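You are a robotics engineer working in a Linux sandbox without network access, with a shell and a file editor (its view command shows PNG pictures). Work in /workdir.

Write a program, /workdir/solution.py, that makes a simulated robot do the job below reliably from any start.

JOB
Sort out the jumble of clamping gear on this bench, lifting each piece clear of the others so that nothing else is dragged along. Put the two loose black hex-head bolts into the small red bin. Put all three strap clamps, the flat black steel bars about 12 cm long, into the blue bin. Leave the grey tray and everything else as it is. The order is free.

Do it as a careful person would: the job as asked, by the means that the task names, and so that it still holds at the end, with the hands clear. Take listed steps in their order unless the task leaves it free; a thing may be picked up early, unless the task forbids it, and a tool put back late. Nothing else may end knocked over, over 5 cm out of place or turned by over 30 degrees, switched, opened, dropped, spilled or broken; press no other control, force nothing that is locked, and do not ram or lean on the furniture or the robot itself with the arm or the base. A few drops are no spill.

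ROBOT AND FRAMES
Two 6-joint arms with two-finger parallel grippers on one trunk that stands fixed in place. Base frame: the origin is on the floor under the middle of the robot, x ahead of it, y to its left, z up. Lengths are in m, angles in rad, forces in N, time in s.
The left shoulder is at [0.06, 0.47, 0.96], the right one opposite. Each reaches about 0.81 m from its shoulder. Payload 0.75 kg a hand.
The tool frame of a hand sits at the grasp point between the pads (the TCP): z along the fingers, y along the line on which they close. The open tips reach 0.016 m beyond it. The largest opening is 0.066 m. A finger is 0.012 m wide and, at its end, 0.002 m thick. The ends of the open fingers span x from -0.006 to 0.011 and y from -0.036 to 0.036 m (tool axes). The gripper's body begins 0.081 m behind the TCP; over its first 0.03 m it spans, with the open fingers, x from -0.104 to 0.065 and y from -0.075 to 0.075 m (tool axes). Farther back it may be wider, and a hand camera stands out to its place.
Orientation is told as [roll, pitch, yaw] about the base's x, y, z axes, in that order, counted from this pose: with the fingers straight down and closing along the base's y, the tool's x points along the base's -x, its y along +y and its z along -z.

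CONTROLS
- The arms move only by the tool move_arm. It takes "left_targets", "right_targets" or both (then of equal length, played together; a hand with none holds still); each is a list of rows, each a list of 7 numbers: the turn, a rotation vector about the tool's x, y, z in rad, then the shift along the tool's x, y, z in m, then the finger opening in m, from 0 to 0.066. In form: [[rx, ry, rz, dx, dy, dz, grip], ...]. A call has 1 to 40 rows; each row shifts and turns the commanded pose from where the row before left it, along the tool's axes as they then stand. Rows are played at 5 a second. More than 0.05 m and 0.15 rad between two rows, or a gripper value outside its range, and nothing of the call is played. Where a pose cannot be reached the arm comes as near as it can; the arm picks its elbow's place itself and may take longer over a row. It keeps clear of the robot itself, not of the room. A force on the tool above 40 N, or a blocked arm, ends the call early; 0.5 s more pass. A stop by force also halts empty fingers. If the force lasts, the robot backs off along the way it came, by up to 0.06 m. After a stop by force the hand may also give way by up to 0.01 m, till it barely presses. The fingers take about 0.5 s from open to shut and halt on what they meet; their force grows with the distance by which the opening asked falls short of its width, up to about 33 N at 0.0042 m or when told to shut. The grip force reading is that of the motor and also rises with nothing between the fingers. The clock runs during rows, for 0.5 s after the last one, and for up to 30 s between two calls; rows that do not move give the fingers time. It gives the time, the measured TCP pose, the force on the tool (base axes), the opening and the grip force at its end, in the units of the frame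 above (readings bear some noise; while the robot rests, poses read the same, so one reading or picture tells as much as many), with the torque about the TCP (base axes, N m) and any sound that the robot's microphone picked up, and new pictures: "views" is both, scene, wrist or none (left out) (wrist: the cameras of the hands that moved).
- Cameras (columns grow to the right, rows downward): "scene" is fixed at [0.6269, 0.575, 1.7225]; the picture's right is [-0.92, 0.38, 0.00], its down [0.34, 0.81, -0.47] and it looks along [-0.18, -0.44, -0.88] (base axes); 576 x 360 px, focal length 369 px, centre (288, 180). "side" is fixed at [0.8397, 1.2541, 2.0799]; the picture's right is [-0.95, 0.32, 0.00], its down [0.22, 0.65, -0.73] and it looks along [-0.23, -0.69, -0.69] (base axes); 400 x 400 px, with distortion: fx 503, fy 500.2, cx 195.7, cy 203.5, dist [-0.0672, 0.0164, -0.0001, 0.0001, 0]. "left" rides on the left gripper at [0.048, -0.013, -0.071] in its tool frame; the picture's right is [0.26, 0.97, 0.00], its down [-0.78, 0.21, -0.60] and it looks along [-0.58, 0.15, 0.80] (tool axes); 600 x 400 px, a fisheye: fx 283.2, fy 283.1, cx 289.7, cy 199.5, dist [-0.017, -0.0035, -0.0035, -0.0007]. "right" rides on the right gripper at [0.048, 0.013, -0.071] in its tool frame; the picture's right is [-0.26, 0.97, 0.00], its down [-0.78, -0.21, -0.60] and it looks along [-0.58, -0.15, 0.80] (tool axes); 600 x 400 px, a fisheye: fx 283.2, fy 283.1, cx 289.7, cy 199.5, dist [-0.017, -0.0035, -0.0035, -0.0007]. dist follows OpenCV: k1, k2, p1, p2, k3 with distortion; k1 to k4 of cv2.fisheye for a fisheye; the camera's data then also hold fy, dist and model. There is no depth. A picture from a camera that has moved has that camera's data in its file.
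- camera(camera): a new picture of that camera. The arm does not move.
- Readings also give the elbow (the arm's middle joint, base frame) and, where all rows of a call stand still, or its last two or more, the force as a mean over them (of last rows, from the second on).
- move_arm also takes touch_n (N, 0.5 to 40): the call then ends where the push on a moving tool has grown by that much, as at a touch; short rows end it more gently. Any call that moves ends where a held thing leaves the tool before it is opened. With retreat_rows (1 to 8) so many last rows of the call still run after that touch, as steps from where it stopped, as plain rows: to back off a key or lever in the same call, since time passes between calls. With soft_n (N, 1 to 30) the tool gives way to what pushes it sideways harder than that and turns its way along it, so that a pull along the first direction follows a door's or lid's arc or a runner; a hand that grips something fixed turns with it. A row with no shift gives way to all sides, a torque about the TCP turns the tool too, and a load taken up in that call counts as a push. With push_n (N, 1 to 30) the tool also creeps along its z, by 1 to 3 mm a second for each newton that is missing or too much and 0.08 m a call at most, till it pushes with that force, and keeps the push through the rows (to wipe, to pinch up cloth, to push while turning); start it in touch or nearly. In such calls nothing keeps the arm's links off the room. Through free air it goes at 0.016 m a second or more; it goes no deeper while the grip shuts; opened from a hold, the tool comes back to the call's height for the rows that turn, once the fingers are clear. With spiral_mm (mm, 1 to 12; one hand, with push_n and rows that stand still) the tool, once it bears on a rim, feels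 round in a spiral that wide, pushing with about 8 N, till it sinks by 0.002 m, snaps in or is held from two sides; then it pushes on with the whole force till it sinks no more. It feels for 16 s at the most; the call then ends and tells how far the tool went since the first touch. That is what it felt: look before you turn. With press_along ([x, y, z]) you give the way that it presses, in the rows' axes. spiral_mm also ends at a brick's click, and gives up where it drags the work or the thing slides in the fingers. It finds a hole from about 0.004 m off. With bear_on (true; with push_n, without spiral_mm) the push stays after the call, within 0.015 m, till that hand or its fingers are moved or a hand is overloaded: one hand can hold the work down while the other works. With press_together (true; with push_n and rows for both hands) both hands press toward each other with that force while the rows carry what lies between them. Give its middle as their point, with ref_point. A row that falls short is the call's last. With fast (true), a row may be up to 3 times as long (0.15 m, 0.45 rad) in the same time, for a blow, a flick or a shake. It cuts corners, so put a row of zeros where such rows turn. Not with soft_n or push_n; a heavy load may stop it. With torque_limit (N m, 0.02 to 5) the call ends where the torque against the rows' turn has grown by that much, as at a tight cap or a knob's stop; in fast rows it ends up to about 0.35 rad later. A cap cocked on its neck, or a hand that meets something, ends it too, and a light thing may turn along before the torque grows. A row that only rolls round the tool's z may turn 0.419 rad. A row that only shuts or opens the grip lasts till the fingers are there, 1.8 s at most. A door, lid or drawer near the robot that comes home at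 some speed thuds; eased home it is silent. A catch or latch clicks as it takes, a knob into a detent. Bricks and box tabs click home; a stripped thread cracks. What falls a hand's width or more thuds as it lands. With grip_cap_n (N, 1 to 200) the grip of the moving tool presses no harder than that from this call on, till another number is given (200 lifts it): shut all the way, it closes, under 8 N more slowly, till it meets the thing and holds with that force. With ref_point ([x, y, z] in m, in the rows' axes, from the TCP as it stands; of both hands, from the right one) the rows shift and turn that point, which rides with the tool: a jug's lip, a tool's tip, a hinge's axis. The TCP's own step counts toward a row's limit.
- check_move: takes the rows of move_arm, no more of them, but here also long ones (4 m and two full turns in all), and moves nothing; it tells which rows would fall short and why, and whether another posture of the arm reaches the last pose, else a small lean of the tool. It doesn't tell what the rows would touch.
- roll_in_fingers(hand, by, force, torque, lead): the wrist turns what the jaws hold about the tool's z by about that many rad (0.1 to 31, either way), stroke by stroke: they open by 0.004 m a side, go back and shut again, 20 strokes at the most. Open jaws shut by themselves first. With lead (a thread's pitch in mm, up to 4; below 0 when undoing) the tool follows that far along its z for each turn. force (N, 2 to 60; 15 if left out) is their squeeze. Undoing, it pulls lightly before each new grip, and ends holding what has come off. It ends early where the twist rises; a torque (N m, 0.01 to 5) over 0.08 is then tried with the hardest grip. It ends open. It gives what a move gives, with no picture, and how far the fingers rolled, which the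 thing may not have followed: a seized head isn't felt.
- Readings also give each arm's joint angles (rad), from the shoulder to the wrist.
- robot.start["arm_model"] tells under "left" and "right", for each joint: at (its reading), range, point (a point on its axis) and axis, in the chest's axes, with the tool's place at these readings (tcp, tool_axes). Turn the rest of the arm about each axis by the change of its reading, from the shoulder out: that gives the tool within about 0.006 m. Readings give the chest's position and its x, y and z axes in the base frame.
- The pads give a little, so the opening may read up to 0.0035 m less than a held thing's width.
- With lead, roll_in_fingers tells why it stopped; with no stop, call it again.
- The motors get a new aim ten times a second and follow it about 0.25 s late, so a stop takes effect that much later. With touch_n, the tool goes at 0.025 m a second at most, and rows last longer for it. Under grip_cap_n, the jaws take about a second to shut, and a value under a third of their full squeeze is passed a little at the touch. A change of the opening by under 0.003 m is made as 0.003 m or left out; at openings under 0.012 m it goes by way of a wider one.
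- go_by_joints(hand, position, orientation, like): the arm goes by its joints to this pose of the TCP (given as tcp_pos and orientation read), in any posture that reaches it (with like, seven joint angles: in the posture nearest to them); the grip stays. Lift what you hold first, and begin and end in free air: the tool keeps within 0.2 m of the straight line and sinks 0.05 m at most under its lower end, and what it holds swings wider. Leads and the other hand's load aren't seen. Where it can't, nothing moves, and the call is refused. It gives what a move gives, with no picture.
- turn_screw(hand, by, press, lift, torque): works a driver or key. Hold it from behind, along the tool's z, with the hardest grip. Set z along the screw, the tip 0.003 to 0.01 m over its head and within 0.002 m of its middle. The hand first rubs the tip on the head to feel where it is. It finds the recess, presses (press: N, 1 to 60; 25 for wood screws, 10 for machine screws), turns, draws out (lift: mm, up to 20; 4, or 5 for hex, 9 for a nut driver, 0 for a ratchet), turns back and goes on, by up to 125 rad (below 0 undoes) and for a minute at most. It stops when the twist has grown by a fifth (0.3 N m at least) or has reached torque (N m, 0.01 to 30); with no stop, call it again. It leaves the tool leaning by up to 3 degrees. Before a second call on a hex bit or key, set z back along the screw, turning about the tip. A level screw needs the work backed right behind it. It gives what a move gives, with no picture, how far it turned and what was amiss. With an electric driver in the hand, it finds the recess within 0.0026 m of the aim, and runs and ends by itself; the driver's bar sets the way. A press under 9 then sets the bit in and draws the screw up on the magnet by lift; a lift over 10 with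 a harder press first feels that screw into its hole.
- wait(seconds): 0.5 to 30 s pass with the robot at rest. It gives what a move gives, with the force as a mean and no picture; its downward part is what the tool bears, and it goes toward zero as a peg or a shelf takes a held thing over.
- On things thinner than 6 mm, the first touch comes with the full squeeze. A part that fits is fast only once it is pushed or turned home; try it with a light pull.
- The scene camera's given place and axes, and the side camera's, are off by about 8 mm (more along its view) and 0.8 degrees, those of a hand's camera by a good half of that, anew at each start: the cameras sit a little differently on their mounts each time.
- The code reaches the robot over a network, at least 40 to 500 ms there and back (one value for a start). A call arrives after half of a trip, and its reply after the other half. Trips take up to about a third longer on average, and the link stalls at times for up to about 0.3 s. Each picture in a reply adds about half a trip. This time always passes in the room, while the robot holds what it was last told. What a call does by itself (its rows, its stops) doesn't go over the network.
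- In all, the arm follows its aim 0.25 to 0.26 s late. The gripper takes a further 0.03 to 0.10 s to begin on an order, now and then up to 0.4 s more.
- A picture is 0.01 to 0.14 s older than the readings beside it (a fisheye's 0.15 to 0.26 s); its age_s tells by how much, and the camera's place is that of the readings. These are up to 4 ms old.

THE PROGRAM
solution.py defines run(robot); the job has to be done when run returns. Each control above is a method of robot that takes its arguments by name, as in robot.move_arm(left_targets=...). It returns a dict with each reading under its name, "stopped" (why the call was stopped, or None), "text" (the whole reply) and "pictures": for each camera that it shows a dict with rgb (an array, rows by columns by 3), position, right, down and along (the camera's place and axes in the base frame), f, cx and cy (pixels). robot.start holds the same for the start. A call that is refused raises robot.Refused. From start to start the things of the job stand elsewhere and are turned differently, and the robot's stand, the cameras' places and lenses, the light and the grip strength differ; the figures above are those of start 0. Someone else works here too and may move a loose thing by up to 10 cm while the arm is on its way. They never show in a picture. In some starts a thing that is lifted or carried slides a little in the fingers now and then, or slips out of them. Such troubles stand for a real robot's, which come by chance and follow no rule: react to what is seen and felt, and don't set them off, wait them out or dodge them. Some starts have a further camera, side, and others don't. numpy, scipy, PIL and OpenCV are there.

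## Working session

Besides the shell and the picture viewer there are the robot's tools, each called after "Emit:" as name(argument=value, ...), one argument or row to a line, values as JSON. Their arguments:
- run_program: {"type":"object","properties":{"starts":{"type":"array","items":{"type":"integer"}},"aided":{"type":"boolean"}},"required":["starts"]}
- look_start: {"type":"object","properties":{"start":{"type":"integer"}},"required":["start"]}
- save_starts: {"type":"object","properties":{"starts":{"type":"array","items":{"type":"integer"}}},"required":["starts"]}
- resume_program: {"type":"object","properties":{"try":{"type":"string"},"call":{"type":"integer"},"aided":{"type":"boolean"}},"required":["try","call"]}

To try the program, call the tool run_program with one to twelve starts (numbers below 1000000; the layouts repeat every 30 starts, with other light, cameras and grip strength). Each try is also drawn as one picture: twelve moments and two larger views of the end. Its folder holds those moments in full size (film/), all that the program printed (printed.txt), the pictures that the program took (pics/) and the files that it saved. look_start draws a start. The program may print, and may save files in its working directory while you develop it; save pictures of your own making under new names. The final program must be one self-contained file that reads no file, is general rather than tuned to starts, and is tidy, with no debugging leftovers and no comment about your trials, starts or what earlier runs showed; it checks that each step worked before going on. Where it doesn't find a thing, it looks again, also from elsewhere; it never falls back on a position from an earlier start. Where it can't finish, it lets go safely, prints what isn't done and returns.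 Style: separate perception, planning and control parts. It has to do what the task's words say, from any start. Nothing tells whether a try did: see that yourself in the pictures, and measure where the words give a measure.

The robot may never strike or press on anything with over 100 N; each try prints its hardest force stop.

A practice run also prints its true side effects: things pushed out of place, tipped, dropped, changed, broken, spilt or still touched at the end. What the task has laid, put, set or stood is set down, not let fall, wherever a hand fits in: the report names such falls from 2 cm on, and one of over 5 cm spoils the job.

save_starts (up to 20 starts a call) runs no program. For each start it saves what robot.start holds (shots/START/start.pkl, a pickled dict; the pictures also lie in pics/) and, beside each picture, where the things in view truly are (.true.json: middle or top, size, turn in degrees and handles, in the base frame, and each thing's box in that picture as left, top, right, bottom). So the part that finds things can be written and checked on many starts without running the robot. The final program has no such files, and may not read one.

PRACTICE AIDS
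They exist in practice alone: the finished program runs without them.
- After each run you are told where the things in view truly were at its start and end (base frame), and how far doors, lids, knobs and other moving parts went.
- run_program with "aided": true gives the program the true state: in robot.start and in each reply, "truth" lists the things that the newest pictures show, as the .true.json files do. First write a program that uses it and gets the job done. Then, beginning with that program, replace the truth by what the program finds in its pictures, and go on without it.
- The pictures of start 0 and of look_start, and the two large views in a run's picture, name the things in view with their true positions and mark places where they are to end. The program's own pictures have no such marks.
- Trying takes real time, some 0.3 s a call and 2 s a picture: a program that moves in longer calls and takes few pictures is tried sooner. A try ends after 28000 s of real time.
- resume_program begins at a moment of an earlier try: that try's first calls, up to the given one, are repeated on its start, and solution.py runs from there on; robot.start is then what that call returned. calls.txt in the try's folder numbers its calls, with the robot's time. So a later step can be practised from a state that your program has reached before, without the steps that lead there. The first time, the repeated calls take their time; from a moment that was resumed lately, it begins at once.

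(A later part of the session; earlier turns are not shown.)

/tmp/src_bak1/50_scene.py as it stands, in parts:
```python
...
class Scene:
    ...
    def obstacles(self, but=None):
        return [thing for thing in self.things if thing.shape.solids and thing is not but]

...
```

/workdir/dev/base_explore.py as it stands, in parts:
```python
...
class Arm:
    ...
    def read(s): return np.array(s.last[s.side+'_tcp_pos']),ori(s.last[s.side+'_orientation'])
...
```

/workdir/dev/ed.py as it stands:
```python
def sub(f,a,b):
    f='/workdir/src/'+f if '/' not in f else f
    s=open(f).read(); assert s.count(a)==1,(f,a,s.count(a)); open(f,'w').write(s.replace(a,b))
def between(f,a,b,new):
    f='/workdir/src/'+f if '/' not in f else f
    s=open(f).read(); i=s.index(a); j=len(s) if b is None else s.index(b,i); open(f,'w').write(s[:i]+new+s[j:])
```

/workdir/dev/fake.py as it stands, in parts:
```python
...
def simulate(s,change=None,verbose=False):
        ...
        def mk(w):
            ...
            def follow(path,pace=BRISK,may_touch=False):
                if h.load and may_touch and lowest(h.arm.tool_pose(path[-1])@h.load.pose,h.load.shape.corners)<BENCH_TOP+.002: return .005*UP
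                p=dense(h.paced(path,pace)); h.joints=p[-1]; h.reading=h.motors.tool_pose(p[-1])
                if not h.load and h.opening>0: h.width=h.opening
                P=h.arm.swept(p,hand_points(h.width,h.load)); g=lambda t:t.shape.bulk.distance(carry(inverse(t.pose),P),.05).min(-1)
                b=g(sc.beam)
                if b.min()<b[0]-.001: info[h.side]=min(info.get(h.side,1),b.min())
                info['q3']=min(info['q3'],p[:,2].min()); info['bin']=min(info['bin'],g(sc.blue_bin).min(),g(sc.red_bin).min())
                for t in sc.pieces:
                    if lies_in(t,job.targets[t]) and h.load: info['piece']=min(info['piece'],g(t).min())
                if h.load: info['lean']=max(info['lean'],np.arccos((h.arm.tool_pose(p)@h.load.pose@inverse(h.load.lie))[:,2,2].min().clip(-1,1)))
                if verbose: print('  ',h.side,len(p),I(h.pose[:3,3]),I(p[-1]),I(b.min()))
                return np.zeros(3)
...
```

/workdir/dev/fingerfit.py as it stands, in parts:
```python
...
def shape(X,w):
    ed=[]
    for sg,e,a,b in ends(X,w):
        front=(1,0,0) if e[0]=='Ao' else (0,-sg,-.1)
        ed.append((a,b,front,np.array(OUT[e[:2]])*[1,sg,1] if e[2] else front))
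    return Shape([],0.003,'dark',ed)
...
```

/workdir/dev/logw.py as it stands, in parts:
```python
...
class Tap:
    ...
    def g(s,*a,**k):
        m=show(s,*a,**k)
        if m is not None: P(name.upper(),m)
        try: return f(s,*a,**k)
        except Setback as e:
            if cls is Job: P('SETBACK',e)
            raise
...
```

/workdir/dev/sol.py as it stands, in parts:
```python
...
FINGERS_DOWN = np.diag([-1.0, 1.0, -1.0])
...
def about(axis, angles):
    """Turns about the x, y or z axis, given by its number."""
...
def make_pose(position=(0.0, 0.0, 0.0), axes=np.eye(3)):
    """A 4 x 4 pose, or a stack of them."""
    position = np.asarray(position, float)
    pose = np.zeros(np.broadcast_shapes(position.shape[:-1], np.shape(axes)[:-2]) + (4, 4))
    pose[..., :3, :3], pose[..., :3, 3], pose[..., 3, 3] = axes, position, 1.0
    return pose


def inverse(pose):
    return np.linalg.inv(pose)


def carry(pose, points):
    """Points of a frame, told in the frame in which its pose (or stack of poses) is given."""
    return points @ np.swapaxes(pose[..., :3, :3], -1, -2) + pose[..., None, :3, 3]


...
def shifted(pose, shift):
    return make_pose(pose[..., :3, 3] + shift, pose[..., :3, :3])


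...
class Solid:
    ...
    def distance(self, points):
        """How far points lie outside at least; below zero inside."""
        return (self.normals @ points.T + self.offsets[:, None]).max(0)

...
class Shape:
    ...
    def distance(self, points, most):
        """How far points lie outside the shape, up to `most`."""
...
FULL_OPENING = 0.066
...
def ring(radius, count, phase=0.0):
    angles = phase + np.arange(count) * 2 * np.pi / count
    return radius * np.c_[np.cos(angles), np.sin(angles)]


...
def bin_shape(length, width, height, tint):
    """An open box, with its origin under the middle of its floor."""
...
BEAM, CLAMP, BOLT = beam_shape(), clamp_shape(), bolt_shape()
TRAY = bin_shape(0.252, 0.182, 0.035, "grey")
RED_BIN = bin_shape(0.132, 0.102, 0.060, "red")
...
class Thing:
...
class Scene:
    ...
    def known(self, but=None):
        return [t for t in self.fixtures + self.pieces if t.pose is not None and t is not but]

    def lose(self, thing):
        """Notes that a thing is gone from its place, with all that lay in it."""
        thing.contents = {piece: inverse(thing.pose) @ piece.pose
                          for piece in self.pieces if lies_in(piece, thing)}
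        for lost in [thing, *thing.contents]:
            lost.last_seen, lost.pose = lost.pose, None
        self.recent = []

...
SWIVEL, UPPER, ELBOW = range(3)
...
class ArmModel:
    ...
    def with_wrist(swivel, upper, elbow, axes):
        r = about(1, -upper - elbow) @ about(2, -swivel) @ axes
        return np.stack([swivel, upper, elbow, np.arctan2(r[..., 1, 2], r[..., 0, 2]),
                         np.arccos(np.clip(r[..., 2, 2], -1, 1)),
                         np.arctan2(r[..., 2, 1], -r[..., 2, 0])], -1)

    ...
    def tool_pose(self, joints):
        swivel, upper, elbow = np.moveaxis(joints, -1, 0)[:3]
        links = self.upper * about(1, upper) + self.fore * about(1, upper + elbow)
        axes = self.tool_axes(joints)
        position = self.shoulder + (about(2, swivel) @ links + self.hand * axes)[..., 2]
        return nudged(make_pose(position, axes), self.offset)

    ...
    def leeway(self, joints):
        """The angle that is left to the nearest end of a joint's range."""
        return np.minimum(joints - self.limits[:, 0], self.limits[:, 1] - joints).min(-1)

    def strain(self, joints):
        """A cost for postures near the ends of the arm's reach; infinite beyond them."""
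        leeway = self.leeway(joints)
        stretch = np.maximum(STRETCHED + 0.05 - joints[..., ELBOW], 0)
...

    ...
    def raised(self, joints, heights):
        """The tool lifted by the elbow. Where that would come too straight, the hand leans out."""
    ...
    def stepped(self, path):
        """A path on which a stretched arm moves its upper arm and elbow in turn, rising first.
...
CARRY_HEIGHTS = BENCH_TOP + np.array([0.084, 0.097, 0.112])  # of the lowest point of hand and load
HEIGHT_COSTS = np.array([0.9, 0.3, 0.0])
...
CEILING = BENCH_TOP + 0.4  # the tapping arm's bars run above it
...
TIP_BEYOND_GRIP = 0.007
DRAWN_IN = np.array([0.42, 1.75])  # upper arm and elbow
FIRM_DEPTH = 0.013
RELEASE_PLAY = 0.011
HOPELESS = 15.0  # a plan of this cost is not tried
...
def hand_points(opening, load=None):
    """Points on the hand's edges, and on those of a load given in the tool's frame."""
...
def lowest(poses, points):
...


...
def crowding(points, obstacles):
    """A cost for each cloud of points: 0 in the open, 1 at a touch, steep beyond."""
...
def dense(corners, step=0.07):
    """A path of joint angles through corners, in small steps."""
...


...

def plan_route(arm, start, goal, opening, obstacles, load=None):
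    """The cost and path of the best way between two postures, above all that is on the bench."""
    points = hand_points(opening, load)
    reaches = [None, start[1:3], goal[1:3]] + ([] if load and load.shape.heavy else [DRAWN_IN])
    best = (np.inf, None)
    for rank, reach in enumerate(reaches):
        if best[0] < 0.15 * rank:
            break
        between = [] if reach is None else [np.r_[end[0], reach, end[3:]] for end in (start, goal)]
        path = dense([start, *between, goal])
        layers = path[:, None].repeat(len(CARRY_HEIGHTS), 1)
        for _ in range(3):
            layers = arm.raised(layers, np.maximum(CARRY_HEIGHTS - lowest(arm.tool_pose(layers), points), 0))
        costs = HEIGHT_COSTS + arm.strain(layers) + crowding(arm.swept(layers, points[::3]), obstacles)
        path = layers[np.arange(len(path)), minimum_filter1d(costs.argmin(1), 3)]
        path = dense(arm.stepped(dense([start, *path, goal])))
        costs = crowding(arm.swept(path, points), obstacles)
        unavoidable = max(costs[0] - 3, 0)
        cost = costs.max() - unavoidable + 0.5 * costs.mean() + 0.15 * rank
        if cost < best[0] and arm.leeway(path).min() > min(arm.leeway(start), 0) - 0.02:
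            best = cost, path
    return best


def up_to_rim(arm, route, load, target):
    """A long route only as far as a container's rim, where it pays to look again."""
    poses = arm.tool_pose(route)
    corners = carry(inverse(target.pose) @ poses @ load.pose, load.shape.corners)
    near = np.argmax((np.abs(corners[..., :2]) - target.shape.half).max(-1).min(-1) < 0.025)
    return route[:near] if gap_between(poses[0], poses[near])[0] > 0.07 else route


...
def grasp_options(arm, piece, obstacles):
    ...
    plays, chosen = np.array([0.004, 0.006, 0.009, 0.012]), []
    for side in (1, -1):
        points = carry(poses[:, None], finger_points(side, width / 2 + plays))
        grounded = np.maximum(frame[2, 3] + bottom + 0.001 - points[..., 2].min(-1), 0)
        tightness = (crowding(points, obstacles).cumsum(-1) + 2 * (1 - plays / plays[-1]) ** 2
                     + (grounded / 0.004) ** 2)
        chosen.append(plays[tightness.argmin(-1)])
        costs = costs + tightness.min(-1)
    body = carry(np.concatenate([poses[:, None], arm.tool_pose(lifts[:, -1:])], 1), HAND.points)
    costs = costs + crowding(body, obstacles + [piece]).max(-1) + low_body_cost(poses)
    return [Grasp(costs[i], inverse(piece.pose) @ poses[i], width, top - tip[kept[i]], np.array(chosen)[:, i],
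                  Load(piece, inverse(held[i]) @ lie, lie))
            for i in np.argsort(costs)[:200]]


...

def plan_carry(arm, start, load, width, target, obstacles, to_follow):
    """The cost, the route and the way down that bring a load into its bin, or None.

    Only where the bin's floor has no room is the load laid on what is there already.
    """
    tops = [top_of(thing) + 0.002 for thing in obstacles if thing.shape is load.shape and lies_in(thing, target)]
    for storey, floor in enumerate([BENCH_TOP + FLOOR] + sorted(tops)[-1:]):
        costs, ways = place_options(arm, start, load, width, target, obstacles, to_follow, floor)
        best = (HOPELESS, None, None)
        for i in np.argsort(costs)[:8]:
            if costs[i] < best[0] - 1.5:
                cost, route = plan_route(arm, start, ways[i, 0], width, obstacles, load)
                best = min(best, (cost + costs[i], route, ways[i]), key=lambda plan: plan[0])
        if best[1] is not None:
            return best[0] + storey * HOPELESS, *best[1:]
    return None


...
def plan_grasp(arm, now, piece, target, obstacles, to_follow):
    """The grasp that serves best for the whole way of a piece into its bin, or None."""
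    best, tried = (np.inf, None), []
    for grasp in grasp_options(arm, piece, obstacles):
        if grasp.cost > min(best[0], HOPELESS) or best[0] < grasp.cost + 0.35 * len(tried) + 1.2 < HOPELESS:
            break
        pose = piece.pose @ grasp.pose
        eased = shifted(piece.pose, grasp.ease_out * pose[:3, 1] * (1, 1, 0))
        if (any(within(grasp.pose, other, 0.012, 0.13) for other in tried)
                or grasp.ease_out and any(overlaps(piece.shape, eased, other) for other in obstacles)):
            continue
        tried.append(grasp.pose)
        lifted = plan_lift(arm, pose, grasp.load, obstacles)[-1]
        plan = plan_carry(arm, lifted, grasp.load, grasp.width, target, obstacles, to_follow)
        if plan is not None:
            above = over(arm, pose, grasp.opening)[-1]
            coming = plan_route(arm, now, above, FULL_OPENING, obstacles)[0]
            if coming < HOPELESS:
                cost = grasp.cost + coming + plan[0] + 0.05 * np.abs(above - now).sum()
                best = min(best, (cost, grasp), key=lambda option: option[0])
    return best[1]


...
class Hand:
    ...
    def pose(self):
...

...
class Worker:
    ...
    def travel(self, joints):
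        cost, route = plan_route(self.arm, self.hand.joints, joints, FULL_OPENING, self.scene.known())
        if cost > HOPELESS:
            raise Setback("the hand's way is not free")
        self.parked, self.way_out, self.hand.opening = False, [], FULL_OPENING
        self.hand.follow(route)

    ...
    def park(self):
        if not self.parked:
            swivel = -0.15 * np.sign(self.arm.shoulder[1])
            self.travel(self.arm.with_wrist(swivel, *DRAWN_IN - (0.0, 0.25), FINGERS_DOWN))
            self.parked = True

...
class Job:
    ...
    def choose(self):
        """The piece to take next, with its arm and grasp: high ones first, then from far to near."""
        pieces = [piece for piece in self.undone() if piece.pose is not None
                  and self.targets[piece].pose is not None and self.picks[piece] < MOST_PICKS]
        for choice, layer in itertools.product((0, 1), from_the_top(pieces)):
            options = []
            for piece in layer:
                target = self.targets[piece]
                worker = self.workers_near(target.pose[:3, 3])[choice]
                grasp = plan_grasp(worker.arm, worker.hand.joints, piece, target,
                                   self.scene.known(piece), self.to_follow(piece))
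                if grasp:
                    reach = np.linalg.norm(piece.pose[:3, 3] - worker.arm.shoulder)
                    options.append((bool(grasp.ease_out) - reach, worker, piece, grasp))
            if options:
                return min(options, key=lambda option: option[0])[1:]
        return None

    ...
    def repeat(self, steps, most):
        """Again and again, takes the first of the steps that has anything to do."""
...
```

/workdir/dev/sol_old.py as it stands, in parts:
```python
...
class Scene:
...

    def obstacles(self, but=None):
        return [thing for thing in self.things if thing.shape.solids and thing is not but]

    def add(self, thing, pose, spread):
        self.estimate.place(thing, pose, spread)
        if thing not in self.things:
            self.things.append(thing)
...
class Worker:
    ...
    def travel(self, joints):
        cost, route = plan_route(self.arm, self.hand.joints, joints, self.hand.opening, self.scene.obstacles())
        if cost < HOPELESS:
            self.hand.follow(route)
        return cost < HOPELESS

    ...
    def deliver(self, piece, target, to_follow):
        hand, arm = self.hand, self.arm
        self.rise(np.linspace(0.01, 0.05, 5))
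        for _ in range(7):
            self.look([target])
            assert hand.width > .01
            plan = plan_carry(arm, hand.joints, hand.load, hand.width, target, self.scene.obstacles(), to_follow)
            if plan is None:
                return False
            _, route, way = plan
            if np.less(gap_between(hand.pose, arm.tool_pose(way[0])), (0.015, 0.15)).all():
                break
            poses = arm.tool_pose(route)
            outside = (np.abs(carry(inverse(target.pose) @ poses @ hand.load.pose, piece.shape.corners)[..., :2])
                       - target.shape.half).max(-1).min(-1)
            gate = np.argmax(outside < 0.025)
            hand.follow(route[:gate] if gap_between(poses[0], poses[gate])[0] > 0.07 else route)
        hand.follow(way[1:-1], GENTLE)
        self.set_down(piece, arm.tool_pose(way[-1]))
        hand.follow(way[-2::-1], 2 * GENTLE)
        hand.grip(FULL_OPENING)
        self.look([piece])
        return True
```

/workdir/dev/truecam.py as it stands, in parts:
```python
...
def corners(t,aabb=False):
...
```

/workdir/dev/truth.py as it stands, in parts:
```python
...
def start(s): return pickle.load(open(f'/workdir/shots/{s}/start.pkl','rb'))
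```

```bash
cd /workdir && PYTHONPATH=dev python3 - <<'P'
from ed import *
sub('20_models.py','''TRAY = bin_shape(''','''SECOND_BEAM = make_pose((0.636, 0.266, 0.0), about(2, -0.165))  # the bench bears a pair of them
TRAY = bin_shape(''')
sub('50_scene.py','''    def lose(self, thing):''','''    def obstacles(self, but=None):
        if self.beam.pose is None:
            return self.known(but)
        return self.known(but) + [Thing(self.beam.name, BEAM, self.beam.pose @ SECOND_BEAM)]

    def lose(self, thing):''')
for f in ('80_worker.py','90_job.py'):
    p='/workdir/src/'+f; s=open(p).read().replace('self.scene.known(','self.scene.obstacles('); open(p,'w').write(s)
between('65_plan.py','def plan_route(','def up_to_rim(','''def route_through(arm, corners, points, obstacles):
    """The cost and path of the way through some postures, raised above all that is on the bench."""
    path = dense(corners)
    layers = path[:, None].repeat(len(CARRY_HEIGHTS), 1)
    for _ in range(3):
        layers = arm.raised(layers, np.maximum(CARRY_HEIGHTS - lowest(arm.tool_pose(layers), points), 0))
    costs = HEIGHT_COSTS + arm.strain(layers) + crowding(arm.swept(layers, points[::3]), obstacles)
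    path = layers[np.arange(len(path)), minimum_filter1d(costs.argmin(1), 3)]
    path = dense(arm.stepped(dense([corners[0], *path, corners[-1]])))
    if arm.leeway(path).min() < min(arm.leeway(path[0]), 0) - 0.02:
        return np.inf, path
    swept = arm.swept(path, points)
    tops = swept[:, :len(points), 2].max(1)
    costs = crowding(swept, obstacles) + 40 * np.maximum(tops - max(tops[0], CEILING), 0)
    unavoidable = max(costs[0] - 3, 0)
    return costs.max() - unavoidable + 0.5 * costs.mean(), path


def plan_route(arm, start, goal, opening, obstacles, load=None, detours=0):
    """The cost and path of the best way between two postures. Where it is tight, detours are tried."""
    points, heavy = hand_points(opening, load), bool(load and load.shape.heavy)
    plain = [np.linspace(start, goal, 4)[1:3]]
    plain += [np.array([np.r_[end[0], reach, end[3:]] for end in (start, goal)])
              for reach in [start[1:3], goal[1:3]] + [DRAWN_IN] * (not heavy)]
    best, random = (np.inf, None, plain[0]), np.random.default_rng(0)
    for rank in range(len(plain) + detours):
        handicap = 0.15 * rank if rank < len(plain) else 0.8
        if best[0] < handicap + 0.15:
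            break
        if rank < len(plain):
            vias = plain[rank]
        else:
            parent = best[2] if rank % 3 else plain[random.integers(len(plain))]
            vias = parent + random.normal(size=(2, 6)) * DETOUR * random.random(6) ** 2
            if heavy:
                vias[:, UPPER] = np.sort(np.clip(vias[:, UPPER], start[UPPER], goal[UPPER]))
        cost, path = route_through(arm, [start, *vias, goal], points, obstacles)
        best = min(best, (cost + handicap, path, vias), key=lambda route: route[0])
    return best[:2]


def plan_park(arm, obstacles):
    """A posture near the shoulder with room all round."""
    swivels = -np.sign(arm.shoulder[1]) * np.array([0.15, -0.15, 0.3, 0.45])
    postures = arm.with_wrist(swivels, *np.outer(PARKED, np.ones(4)), FINGERS_DOWN)
    swept = arm.swept(postures, hand_points(FULL_OPENING))
    rooms = [thing.shape.bulk.distance(carry(inverse(thing.pose), swept), 0.06).min(1) for thing in obstacles]
    return postures[np.min(rooms + [np.full(4, 0.06)], 0).argmax()]


''')
sub('65_plan.py','''DRAWN_IN = np.array([0.42, 1.75])  # upper arm and elbow
''','''DRAWN_IN, PARKED = (0.42, 1.75), (0.42, 1.5)  # upper arm and elbow
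DETOUR = np.array([0.5, 0.4, 0.5, 0.8, 0.6, 1.5])
''')
sub('65_plan.py','''    body = carry(np.concatenate''','''    costs[(top - tip[kept] < FIRM_DEPTH) & (chosen[0] == chosen[1])] = np.inf
    body = carry(np.concatenate''')
sub('65_plan.py','def plan_carry(arm, start, load, width, target, obstacles, to_follow):','def plan_carry(arm, start, load, width, target, obstacles, to_follow, detours=0):')
sub('65_plan.py','width, obstacles, load)\n                best','width, obstacles, load, detours)\n                best')
sub('65_plan.py','''            coming = plan_route(arm, now, above, FULL_OPENING, obstacles)[0]
            if coming < HOPELESS:
                cost = grasp.cost + coming + plan[0] + 0.05 * np.abs(above - now).sum()
''','''            tightness = crowding(arm.swept(above, hand_points(FULL_OPENING)), obstacles) + arm.strain(above)
            if tightness < HOPELESS / 2:
                cost = grasp.cost + tightness + plan[0] + 0.05 * np.abs(above - now).sum()
''')
sub('80_worker.py','FULL_OPENING, self.scene.obstacles())','FULL_OPENING, self.scene.obstacles(), detours=200)')
sub('80_worker.py','self.scene.obstacles(), to_follow)','self.scene.obstacles(), to_follow, detours=40)')
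between('80_worker.py','            swivel = -0.15','            self.parked = True','''            self.travel(plan_park(self.arm, self.scene.obstacles()))
''')
sub('90_job.py','''                    options.append((bool(grasp.ease_out) - reach, worker, piece, grasp))''','''                    order = bool(grasp.ease_out), -reach if piece.shape.heavy else grasp.cost
                    options.append((order, worker, piece, grasp))''')
f='/workdir/dev/fake.py'
sub(f,"b=g(sc.beam)","b=np.min([BEAM.distance(carry(inverse(shifted(B,np.r_[d,0])),P),.05).min(-1) for d in ring(.012,4,2.6) for B in (sc.beam.pose,sc.beam.pose@SECOND_BEAM)],0)")
P
cat > dev/f2.sh <<'E'
#!/bin/bash
# f2.sh mode a b : harness on starts a..b on two cores
cd /workdir; dev/build.sh dev/sol.py; cd dev; export OMP_NUM_THREADS=1
python3 fake.py $1 $(seq $2 2 $3) > /tmp/f1 2>&1 & python3 fake.py $1 $(seq $(($2+1)) 2 $3) > /tmp/f2 2>&1; wait; cat /tmp/f1 /tmp/f2 | sort -n -s -k1,1
E
chmod +x dev/f2.sh; dev/f2.sh n 0 29
```

```text
0 beam 16,12 q3 0.48 bin -1 pc 4 lean 0.94 tilt 0.00 [0.4, 0.2, 3.5, 0.5, 1.5, 2.0]  16s
1 beam 7,15 q3 0.50 bin -1 pc 10 lean 1.14 tilt 0.13 [0.4, 0.0, 3.9, 0.0, 1.7, 3.7]  26s
2 beam 9,11 q3 0.60 bin -1 pc 2 lean 0.86 tilt 0.13 [0.4, 0.4, 3.6, 0.5, 1.6, 1.8]  28s
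3 beam 3,8 q3 0.42 bin 1 pc 7 lean 1.17 tilt 0.12 [0.2, 0.1, 3.9, 0.2, 1.5, 1.8]  35s
4 beam 16,13 q3 0.47 bin -1 pc 6 lean 1.66 tilt 0.13 [0.4, 0.1, 3.6, 0.5, 1.5, 2.0]  15s
5 beam 3,11 q3 0.68 bin -2 pc -8 lean 0.95 tilt 0.26 [0.2, 1.6, 3.6, 0.9, 1.5, 1.8]  83s
6 beam 6,14 q3 0.49 bin 1 pc 7 lean 2.25 tilt 0.13 [0.9, 0.2, 3.9, 0.4, 1.5, 2.0]  18s
7 beam 14,11 q3 0.56 bin 1 pc 5 lean 1.10 tilt 0.12 [0.4, 0.1, 3.9, 0.2, 1.6, 1.8]  19s
8 beam 7,11 q3 0.46 bin -2 pc 2 lean 0.44 tilt 0.07 [5.3, 1.4, 3.7, 1.2, 1.5, 2.0]  11s
9 beam 10,3 q3 0.47 bin 1 pc 5 lean 1.01 tilt 0.09 [0.2, 0.0, 3.7, 0.5, 1.6, 4.1]  17s
10 beam 14,10 q3 0.57 bin 0 pc 7 lean 0.64 tilt 0.12 [0.2, 0.1, 3.7, 0.6, 1.6, 1.8]  21s
11 beam 12,8 q3 0.54 bin 1 pc 7 lean 0.38 tilt 0.05 [0.2, 0.1, 3.5, 0.2, 1.5, 1.8]  13s
12 beam 11,8 q3 0.51 bin 0 pc 7 lean 1.99 tilt 0.07 [0.2, 0.1, 3.6, 0.4, 1.5, 1.8]  15s
13 beam 9,8 q3 0.47 bin 1 pc 4 lean 1.53 tilt 0.12 [0.4, 0.1, 3.9, 0.2, 1.5, 1.8]  26s
14 beam 8,21 q3 0.50 bin 0 pc 6 lean 0.41 tilt 0.05 [0.4, 0.2, 3.5, 0.2, 1.7, 3.7]  16s
15 beam -1,16 q3 0.50 bin 0 pc 3 lean 1.19 tilt 0.13 [0.4, 0.2, 3.9, 0.4, 1.7, 3.7]  35s
16 beam 14,14 q3 0.47 bin 0 pc 4 lean 1.63 tilt 0.26 [0.4, 0.1, 3.7, 0.3, 1.5, 2.0]  13s
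17 beam 3,8 q3 0.59 bin -3 pc -8 lean 0.26 tilt 0.26 [0.5, 0.5, 4.6, 1.4, 1.5, 1.8]  64s
18 beam 19,13 q3 0.39 bin 0 pc 7 lean 1.42 tilt 0.17 [5.3, 1.3, 3.7, 1.2, 1.5, 2.0]  9s
19 beam 12,12 q3 0.47 bin 0 pc 3 lean 0.87 tilt 0.13 [0.3, 0.2, 3.6, 0.5, 1.5, 2.0]  31s
20 beam 16,12 q3 0.47 bin 0 pc 3 lean 0.25 tilt 0.14 [0.4, 0.2, 3.7, 0.3, 1.5, 2.0]  11s
21 beam 13,14 q3 0.47 bin 1 pc 7 lean 0.92 tilt 0.12 [0.4, 0.2, 3.5, 0.3, 1.5, 2.0]  10s
22 beam 8,17 q3 0.50 bin 1 pc 5 lean 0.82 tilt 0.13 [0.2, 0.0, 3.9, 0.0, 1.7, 3.7]  23s
23 beam 14,10 q3 0.47 bin -2 pc 5 lean 1.02 tilt 0.26 [1.2, 0.3, 3.5, 0.9, 1.5, 1.8]  18s
24 beam 9,8 q3 0.52 bin 0 pc 6 lean 1.91 tilt 0.13 [0.2, 0.0, 3.7, 0.4, 1.5, 1.8]  19s
25 beam 10,10 q3 0.47 bin 1 pc 5 lean 0.67 tilt 0.10 [1.2, 0.2, 3.5, 1.0, 1.5, 1.8]  15s
26 beam 11,8 q3 0.60 bin 1 pc 3 lean 0.50 tilt 0.13 [0.4, 0.1, 3.5, 0.2, 1.5, 1.8]  14s
27 beam 10,12 q3 0.54 bin 0 pc 4 lean 0.88 tilt 0.04 [0.1, 0.1, 3.5, 0.2, 1.6, 1.8]  13s
28 beam 0,8 q3 0.47 bin 0 pc 0 lean 0.28 tilt 0.13 [0.4, 0.1, 3.9, 0.5, 1.6, 1.8]  37s
29 beam 4,10 q3 0.40 bin -2 pc 3 lean 0.89 tilt 0.13 [1.2, 0.9, 4.2, 1.0, 1.5, 1.8]  19s
```

```bash
cd /workdir && wc -l src/*.py
```

```text
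    9 src/00_head.py
  148 src/10_geometry.py
  140 src/20_models.py
  222 src/30_view.py
  139 src/35_search.py
  110 src/40_estimate.py
  239 src/50_scene.py
  127 src/60_arm.py
  349 src/65_plan.py
  107 src/70_control.py
  147 src/80_worker.py
  180 src/90_job.py
 1917 total
```

```bash
cd /workdir && cat src/00_head.py src/10_geometry.py src/20_models.py
```

```text
"""Sorts strap clamps and bolts from a tray into their bins."""
import copy
import itertools

import cv2
import numpy as np
from scipy.ndimage import minimum_filter1d
from scipy.spatial import ConvexHull
from scipy.spatial.transform import Rotation
# --------------------------------------------------------------------------------------
# Geometry
# --------------------------------------------------------------------------------------

UP = np.array([0.0, 0.0, 1.0])
FINGERS_DOWN = np.diag([-1.0, 1.0, -1.0])
OVERHEAD, PIECE, CONTAINER = range(3)  # ranks of things, as they cover each other from above


def unit(v):
    return v / (np.linalg.norm(v, axis=-1, keepdims=True) + 1e-12)


def turn(vectors):
    vectors = np.asarray(vectors, float)
    return Rotation.from_rotvec(vectors.reshape(-1, 3)).as_matrix().reshape(vectors.shape + (3,))


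def about(axis, angles):
    """Turns about the x, y or z axis, given by its number."""
    axes, i, j = np.zeros(np.shape(angles) + (3, 3)), (axis + 1) % 3, (axis + 2) % 3
    axes[..., axis, axis] = 1.0
    axes[..., i, i] = axes[..., j, j] = np.cos(angles)
    axes[..., j, i], axes[..., i, j] = np.sin(angles), -np.sin(angles)
    return axes


def turn_vector(matrix):
    return Rotation.from_matrix(matrix).as_rotvec()


def make_pose(position=(0.0, 0.0, 0.0), axes=np.eye(3)):
    """A 4 x 4 pose, or a stack of them."""
    position = np.asarray(position, float)
    pose = np.zeros(np.broadcast_shapes(position.shape[:-1], np.shape(axes)[:-2]) + (4, 4))
    pose[..., :3, :3], pose[..., :3, 3], pose[..., 3, 3] = axes, position, 1.0
    return pose


def inverse(pose):
    return np.linalg.inv(pose)


def carry(pose, points):
    """Points of a frame, told in the frame in which its pose (or stack of poses) is given."""
    return points @ np.swapaxes(pose[..., :3, :3], -1, -2) + pose[..., None, :3, 3]


def nudged(pose, twist):
    """The pose shifted by twist[:3] and turned about its own origin by twist[3:]."""
    twist = np.asarray(twist, float)
    return make_pose(pose[..., :3, 3] + twist[..., :3], turn(twist[..., 3:]) @ pose[..., :3, :3])


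def shifted(pose, shift):
    return make_pose(pose[..., :3, 3] + shift, pose[..., :3, :3])


def twist_between(a, b):
    return np.r_[b[:3, 3] - a[:3, 3], turn_vector(b[:3, :3] @ a[:3, :3].T)]


def gap_between(a, b):
    """Distance and angle from one pose to another."""
    twist = twist_between(a, b)
    return np.linalg.norm(twist[:3]), np.linalg.norm(twist[3:])


def within(a, b, distance, angle):
    return bool(np.less(gap_between(a, b), (distance, angle)).all())


def box(xs, ys, zs):
    return np.array(list(itertools.product(xs, ys, zs)), float)


class Solid:
    """A convex body."""

    def __init__(self, corners):
        self.corners = np.asarray(corners, float)
        self.hull = ConvexHull(self.corners)
        planes = np.unique(self.hull.equations.round(6), axis=0)
        self.normals, self.offsets = planes[:, :3], planes[:, 3]

    def distance(self, points):
        """How far points lie outside at least; below zero inside."""
        return (self.normals @ points.T + self.offsets[:, None]).max(0)

    def hides(self, eye, points, grown=0.0):
        """Whether the body lies between the eye and each of the points."""
        height = self.normals @ eye + self.offsets - grown
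        slope = (points - eye) @ self.normals.T
        cross = -height / np.where(np.abs(slope) < 1e-9, 1e-9, slope)
        enter = np.where(slope <= -1e-9, cross, 0.0).max(-1)
        leave = np.where(slope > -1e-9, cross, 1.0).min(-1)
        return np.maximum(enter, 0.0) < np.minimum(leave, 1.0)

    def edges(self):
        """Each edge's two ends and the normals of its two faces."""
        hull = self.hull
        for i, others in enumerate(hull.neighbors):
            for k, j in enumerate(others):
                n, m = hull.equations[i, :3], hull.equations[j, :3]
                if j > i and n @ m < 0.9999:
                    a, b = self.corners[np.delete(hull.simplices[i], k)]
                    yield a, b, n, m


class Shape:
    """Convex solids, with points along the edges by which the shape is seen.

    An edge with the same normal for both faces is a line drawn on that face.
    tint names the measure of colour that is higher on the shape than around it, if any is.
    core holds points well inside its outline, and lies the attitudes in which it can rest.
    A hand has to stay out of the shape's bulk, and likes to keep its margin from it.
    """

    def __init__(self, solids, spacing, tint=None, edges=None):
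        self.solids, self.tint = [Solid(s) for s in solids], tint
        if edges is None:
            edges = [edge for solid in self.solids for edge in solid.edges()]
        rows = []
        for a, b, n, m in edges:
            a, b = np.asarray(a, float), np.asarray(b, float)
            if np.cross(n, m) @ (b - a) < 0:
                n, m = m, n
            count = max(1, round(np.linalg.norm(b - a) / spacing))
            rows += [[a + (b - a) * (i + 0.5) / count, unit(b - a), n, m] for i in range(count)]
        self.points, self.tangents, *self.faces = np.array(rows, float).transpose(1, 0, 2)
        likeness = (self.faces[0] * self.faces[1]).sum(1)
        self.sharp = (likeness < 0.4) | (likeness > 0.9999)
        self.lengthwise = np.abs(self.tangents[:, 0]) > 0.8
        self.corners = np.vstack([solid.corners for solid in self.solids] or [self.points])
        self.low, self.high = self.corners.min(0), self.corners.max(0)
        self.envelope, self.radius = Solid(self.corners), np.abs(self.corners[:, 0]).max()
        self.polarity, self.play = np.ones(len(self.points)), 0.0005
        self.bulk, self.margin = self, 0.008
        self.lies, self.core = np.eye(4)[None], self.corners
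        self.rank, self.step, self.yaw_range = OVERHEAD, 0.03, (0, 2 * np.pi)

    def distance(self, points, most):
        """How far points lie outside the shape, up to `most`."""
        near = np.abs(points - (self.low + self.high) / 2) < (self.high - self.low) / 2 + most
        near = near[..., 0] & near[..., 1] & near[..., 2]
        distances, close = np.full(near.shape, most), points[near]
        distances[near] = np.min([solid.distance(close) for solid in self.solids], 0, initial=most)
        return distances
# --------------------------------------------------------------------------------------
# Shapes of the things and of the hand
# --------------------------------------------------------------------------------------

BENCH_TOP = 0.776
WALL = 0.0034  # from a bin's outline to its inner face
LIP = 0.0038  # how far its rim stands out
FLOOR = 0.0035
FULL_OPENING = 0.066


def prism(profile, ys):
    """The corners of a profile in the x-z plane, drawn out along y."""
    return [(x, y, z) for x, z in profile for y in ys]


def ring(radius, count, phase=0.0):
    angles = phase + np.arange(count) * 2 * np.pi / count
    return radius * np.c_[np.cos(angles), np.sin(angles)]


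def rectangle(half_x, half_y):
    """Each side's two ends and its outward normal, at height zero."""
    corners = np.array([(1, -1, 0), (1, 1, 0), (-1, 1, 0), (-1, -1, 0)]) * [half_x, half_y, 0]
    return [(a, b, unit(a + b)) for a, b in zip(corners, np.roll(corners, -1, 0))]


def bin_shape(length, width, height, tint):
    """An open box, with its origin under the middle of its floor."""
    x, y, top = length / 2, width / 2, height * UP
    solids, edges = [box((-x + WALL, x - WALL), (-y + WALL, y - WALL), (-0.002, 0.001))], []
    for (a, b, out), (c, d, _), (e, f, _) in zip(
            *(rectangle(x - inset, y - inset) for inset in (-LIP, WALL, 0.001))):
        solids.append([c, d, e, f] + [corner + top for corner in (a, b, c, d)])
        back = unit(a - b)
        edges += [(a + top, b + top, UP, out), (c + top, d + top, UP, UP), (e, f, out, -UP),
                  (e, e + top, out, back), (c + FLOOR * UP, d + FLOOR * UP, -out, -out)]
    shape = Shape(solids, length / 22, tint, edges)
    shape.half, shape.height = np.array([x, y]), height
    shape.rank, shape.step, shape.yaw_range = CONTAINER, 0.008 + length / 20, (0, np.pi)
    shape.core = box((-0.88, 0.88), (-0.85, 0.85), (0.15, 0.9)) * (x, y, height)
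    return shape


def beam_shape():
    """A tapping arm's white beam, along x, with its origin on the bench under its free end."""
    def column(*levels):
        return [(x - 0.6, y, z) for radius, z in levels for x, y in ring(radius, 12)]

    def body(part):
        return [(x, side * y, z) for x, y, top in part for side in (-1, 1) for z in (0.249, top)]

    stations = [(-0.646, 0.012, 0.364), (-0.633, 0.033, 0.364), (-0.612, 0.046, 0.364),
                (-0.535, 0.046, 0.398), (-0.17, 0.046, 0.398), (-0.135, 0.043, 0.372),
                (-0.04, 0.04, 0.372), (-0.014, 0.028, 0.372), (-0.003, 0.01, 0.372)]
    solids = [body(stations[:6]), body(stations[5:]), column((0.07, 0.0), (0.07, 0.012)),
              column((0.041, 0.012), (0.028, 0.09)), column((0.021, 0.09), (0.021, 0.215))]
    edges = [(a, b, n, m) for corners in solids for a, b, n, m in Solid(corners).edges()
             if not (a[0] == b[0] == stations[5][0] or 0 < a[2] == b[2] < 0.24)]
    face = np.array([0.0, -1.0, 0.0])
    screen = prism([(-0.536, 0.293), (-0.332, 0.293), (-0.332, 0.396), (-0.536, 0.396)], [-0.048])
    edges += [(a, b, face, face) for a, b in zip(screen, np.roll(screen, -1, 0))]
    shape = Shape(solids, 0.02, "light", edges)
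    shape.polarity, shape.play = np.digitize(shape.points[:, 2], (0.09, 0.24)) - 1, 0.002
    shape.core = box(np.linspace(-0.61, -0.05, 9), [0.0], [0.275])
    shape.yaw_range = (0.5 * np.pi, 1.5 * np.pi)  # its column stands at the back
    keep_out = [(x * 1.01 + 0.004, side * (y + 0.003), z)
                for x, y, _ in stations for side in (-1, 1) for z in (0.242, 0.8)]
    shape.bulk, shape.margin = Shape([column((0.05, 0.0), (0.04, 0.24)), keep_out], 0.1), 0.03
    return shape


def piece_shape(solids, spacing, attitudes):
    shape = Shape(solids, spacing, "steel")
    heights = FLOOR - 0.0005 - (attitudes[:, 2] @ shape.corners.T).min(1)
    shape.rank, shape.step = PIECE, spacing + 0.002
    shape.lies = make_pose(np.outer(heights, UP), attitudes)
    return shape


def clamp_shape():
    """A strap clamp standing on its straight edge, nose along x, about its centre of mass."""
    profile = np.array([(-0.062, 0.0), (0.062, 0.0), (0.062, 0.0222), (0.0335, 0.0338),
                        (-0.0195, 0.0396), (-0.062, 0.034)]) - (-0.0025, 0.0175)
    attitudes = about(0, np.array([0.0, 0.5, -0.5]) * np.pi)
    shape = piece_shape([prism(profile, (-0.0091, 0.0091))], 0.005, attitudes)
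    shape.core = box(np.linspace(-0.05, 0.055, 4), [0.0], (-0.009, 0.006))
    shape.waist, shape.heavy = box([0.0], (-0.01, 0.01), (-0.0175, 0.0203)), True
    return shape


def bolt_shape():
    """A hex-head bolt pointing along x, about its centre of mass."""
    head = [(x, y, z) for x in (-0.023, -0.013) for y, z in ring(0.0134, 6)]
    shank = [(x, y, z) for x in (-0.0135, 0.037) for y, z in ring(0.0075, 10)]
    shape = piece_shape([head, shank], 0.004, about(1, np.array([0.08, -np.pi / 2])))
    shape.core = np.vstack([box(np.linspace(-0.008, 0.032, 4), [0], [0]), box([-0.018], (-0.008, 0.008), [0])])
    shape.waist, shape.heavy = box((-0.027, 0.037), (-0.0075, 0.0075), (-0.005, 0.005)), False
    return shape


def finger_shape(opening):
    """Both fingers in the tool's frame, as the hand's camera sees them."""
    solids, edges = [], []
    for side in (-1, 1):
        def at(*points):
            return (np.array(points) * 1e-3 + (0, opening / 2, 0)) * (1, side, 1)

        tip_top, tip_low, tip_back = (8.3, 0.1, 15.7), (-1.2, -0.3, 14.8), (7.8, 1.6, 17.1)
        knee, knee_back, heel = (18.4, 6.1, -38.6), (19, 24.8, -38), (-24.5, 6.2, -49.9)
        window = (2, 1.7, -2.2)
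        face = (0, -side, -0.1)
        edges += [(*at(tip_top, tip_low), face, (0, 0, 1)),
                  (*at(tip_low, heel), face, (-1, 0, 0.3)),
                  (*at(tip_back, knee_back), (1, 0, 0), (0, side, 0.4)),
                  (*at(tip_top, knee), face, face),
                  (*at(window, (10.6, 6.1, -45.5)), face, face),
                  (*at(window, (-17.2, 6.9, -56.3)), face, face)]
        shoulder = [(19, -39), (27, -47), (28, -55), (24, -62), (-28, -62), (-26, -50)]
        solids += [at(tip_top, tip_low, tip_back, knee, knee_back, heel, (-24, 28, -50)),
                   at(*prism(shoulder, (6, 31))),
                   at(*box((-28, 23), (7, 40), (-62, -90)))]
    return Shape(solids, 0.003, "dark", edges)


def hand_shape():
    """The rail, both cameras and the wrist, in the tool's frame."""
    spare_camera = [(-0.04, -0.115), (-0.102, -0.095), (-0.112, -0.117), (-0.075, -0.135), (-0.04, -0.13)]
    return Shape([box((-0.04, 0.02), (-0.06, 0.06), (-0.081, -0.125)),
                  prism(spare_camera, (-0.022, 0.022)),
                  prism([(0.039, -0.077), (0.055, -0.066), (0.065, -0.081), (0.049, -0.093)], (-0.024, 0.024)),
                  box((-0.03, 0.03), (-0.035, 0.035), (-0.125, -0.225))], 0.011)


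HAND, FINGER = hand_shape(), Shape([solid.corners for solid in finger_shape(0.0).solids[3:]], 0.009)
BEAM, CLAMP, BOLT = beam_shape(), clamp_shape(), bolt_shape()
SECOND_BEAM = make_pose((0.636, 0.266, 0.0), about(2, -0.165))  # the bench bears a pair of them
TRAY = bin_shape(0.252, 0.182, 0.035, "grey")
RED_BIN = bin_shape(0.132, 0.102, 0.060, "red")
BLUE_BIN = bin_shape(0.212, 0.157, 0.072, "blue")
```

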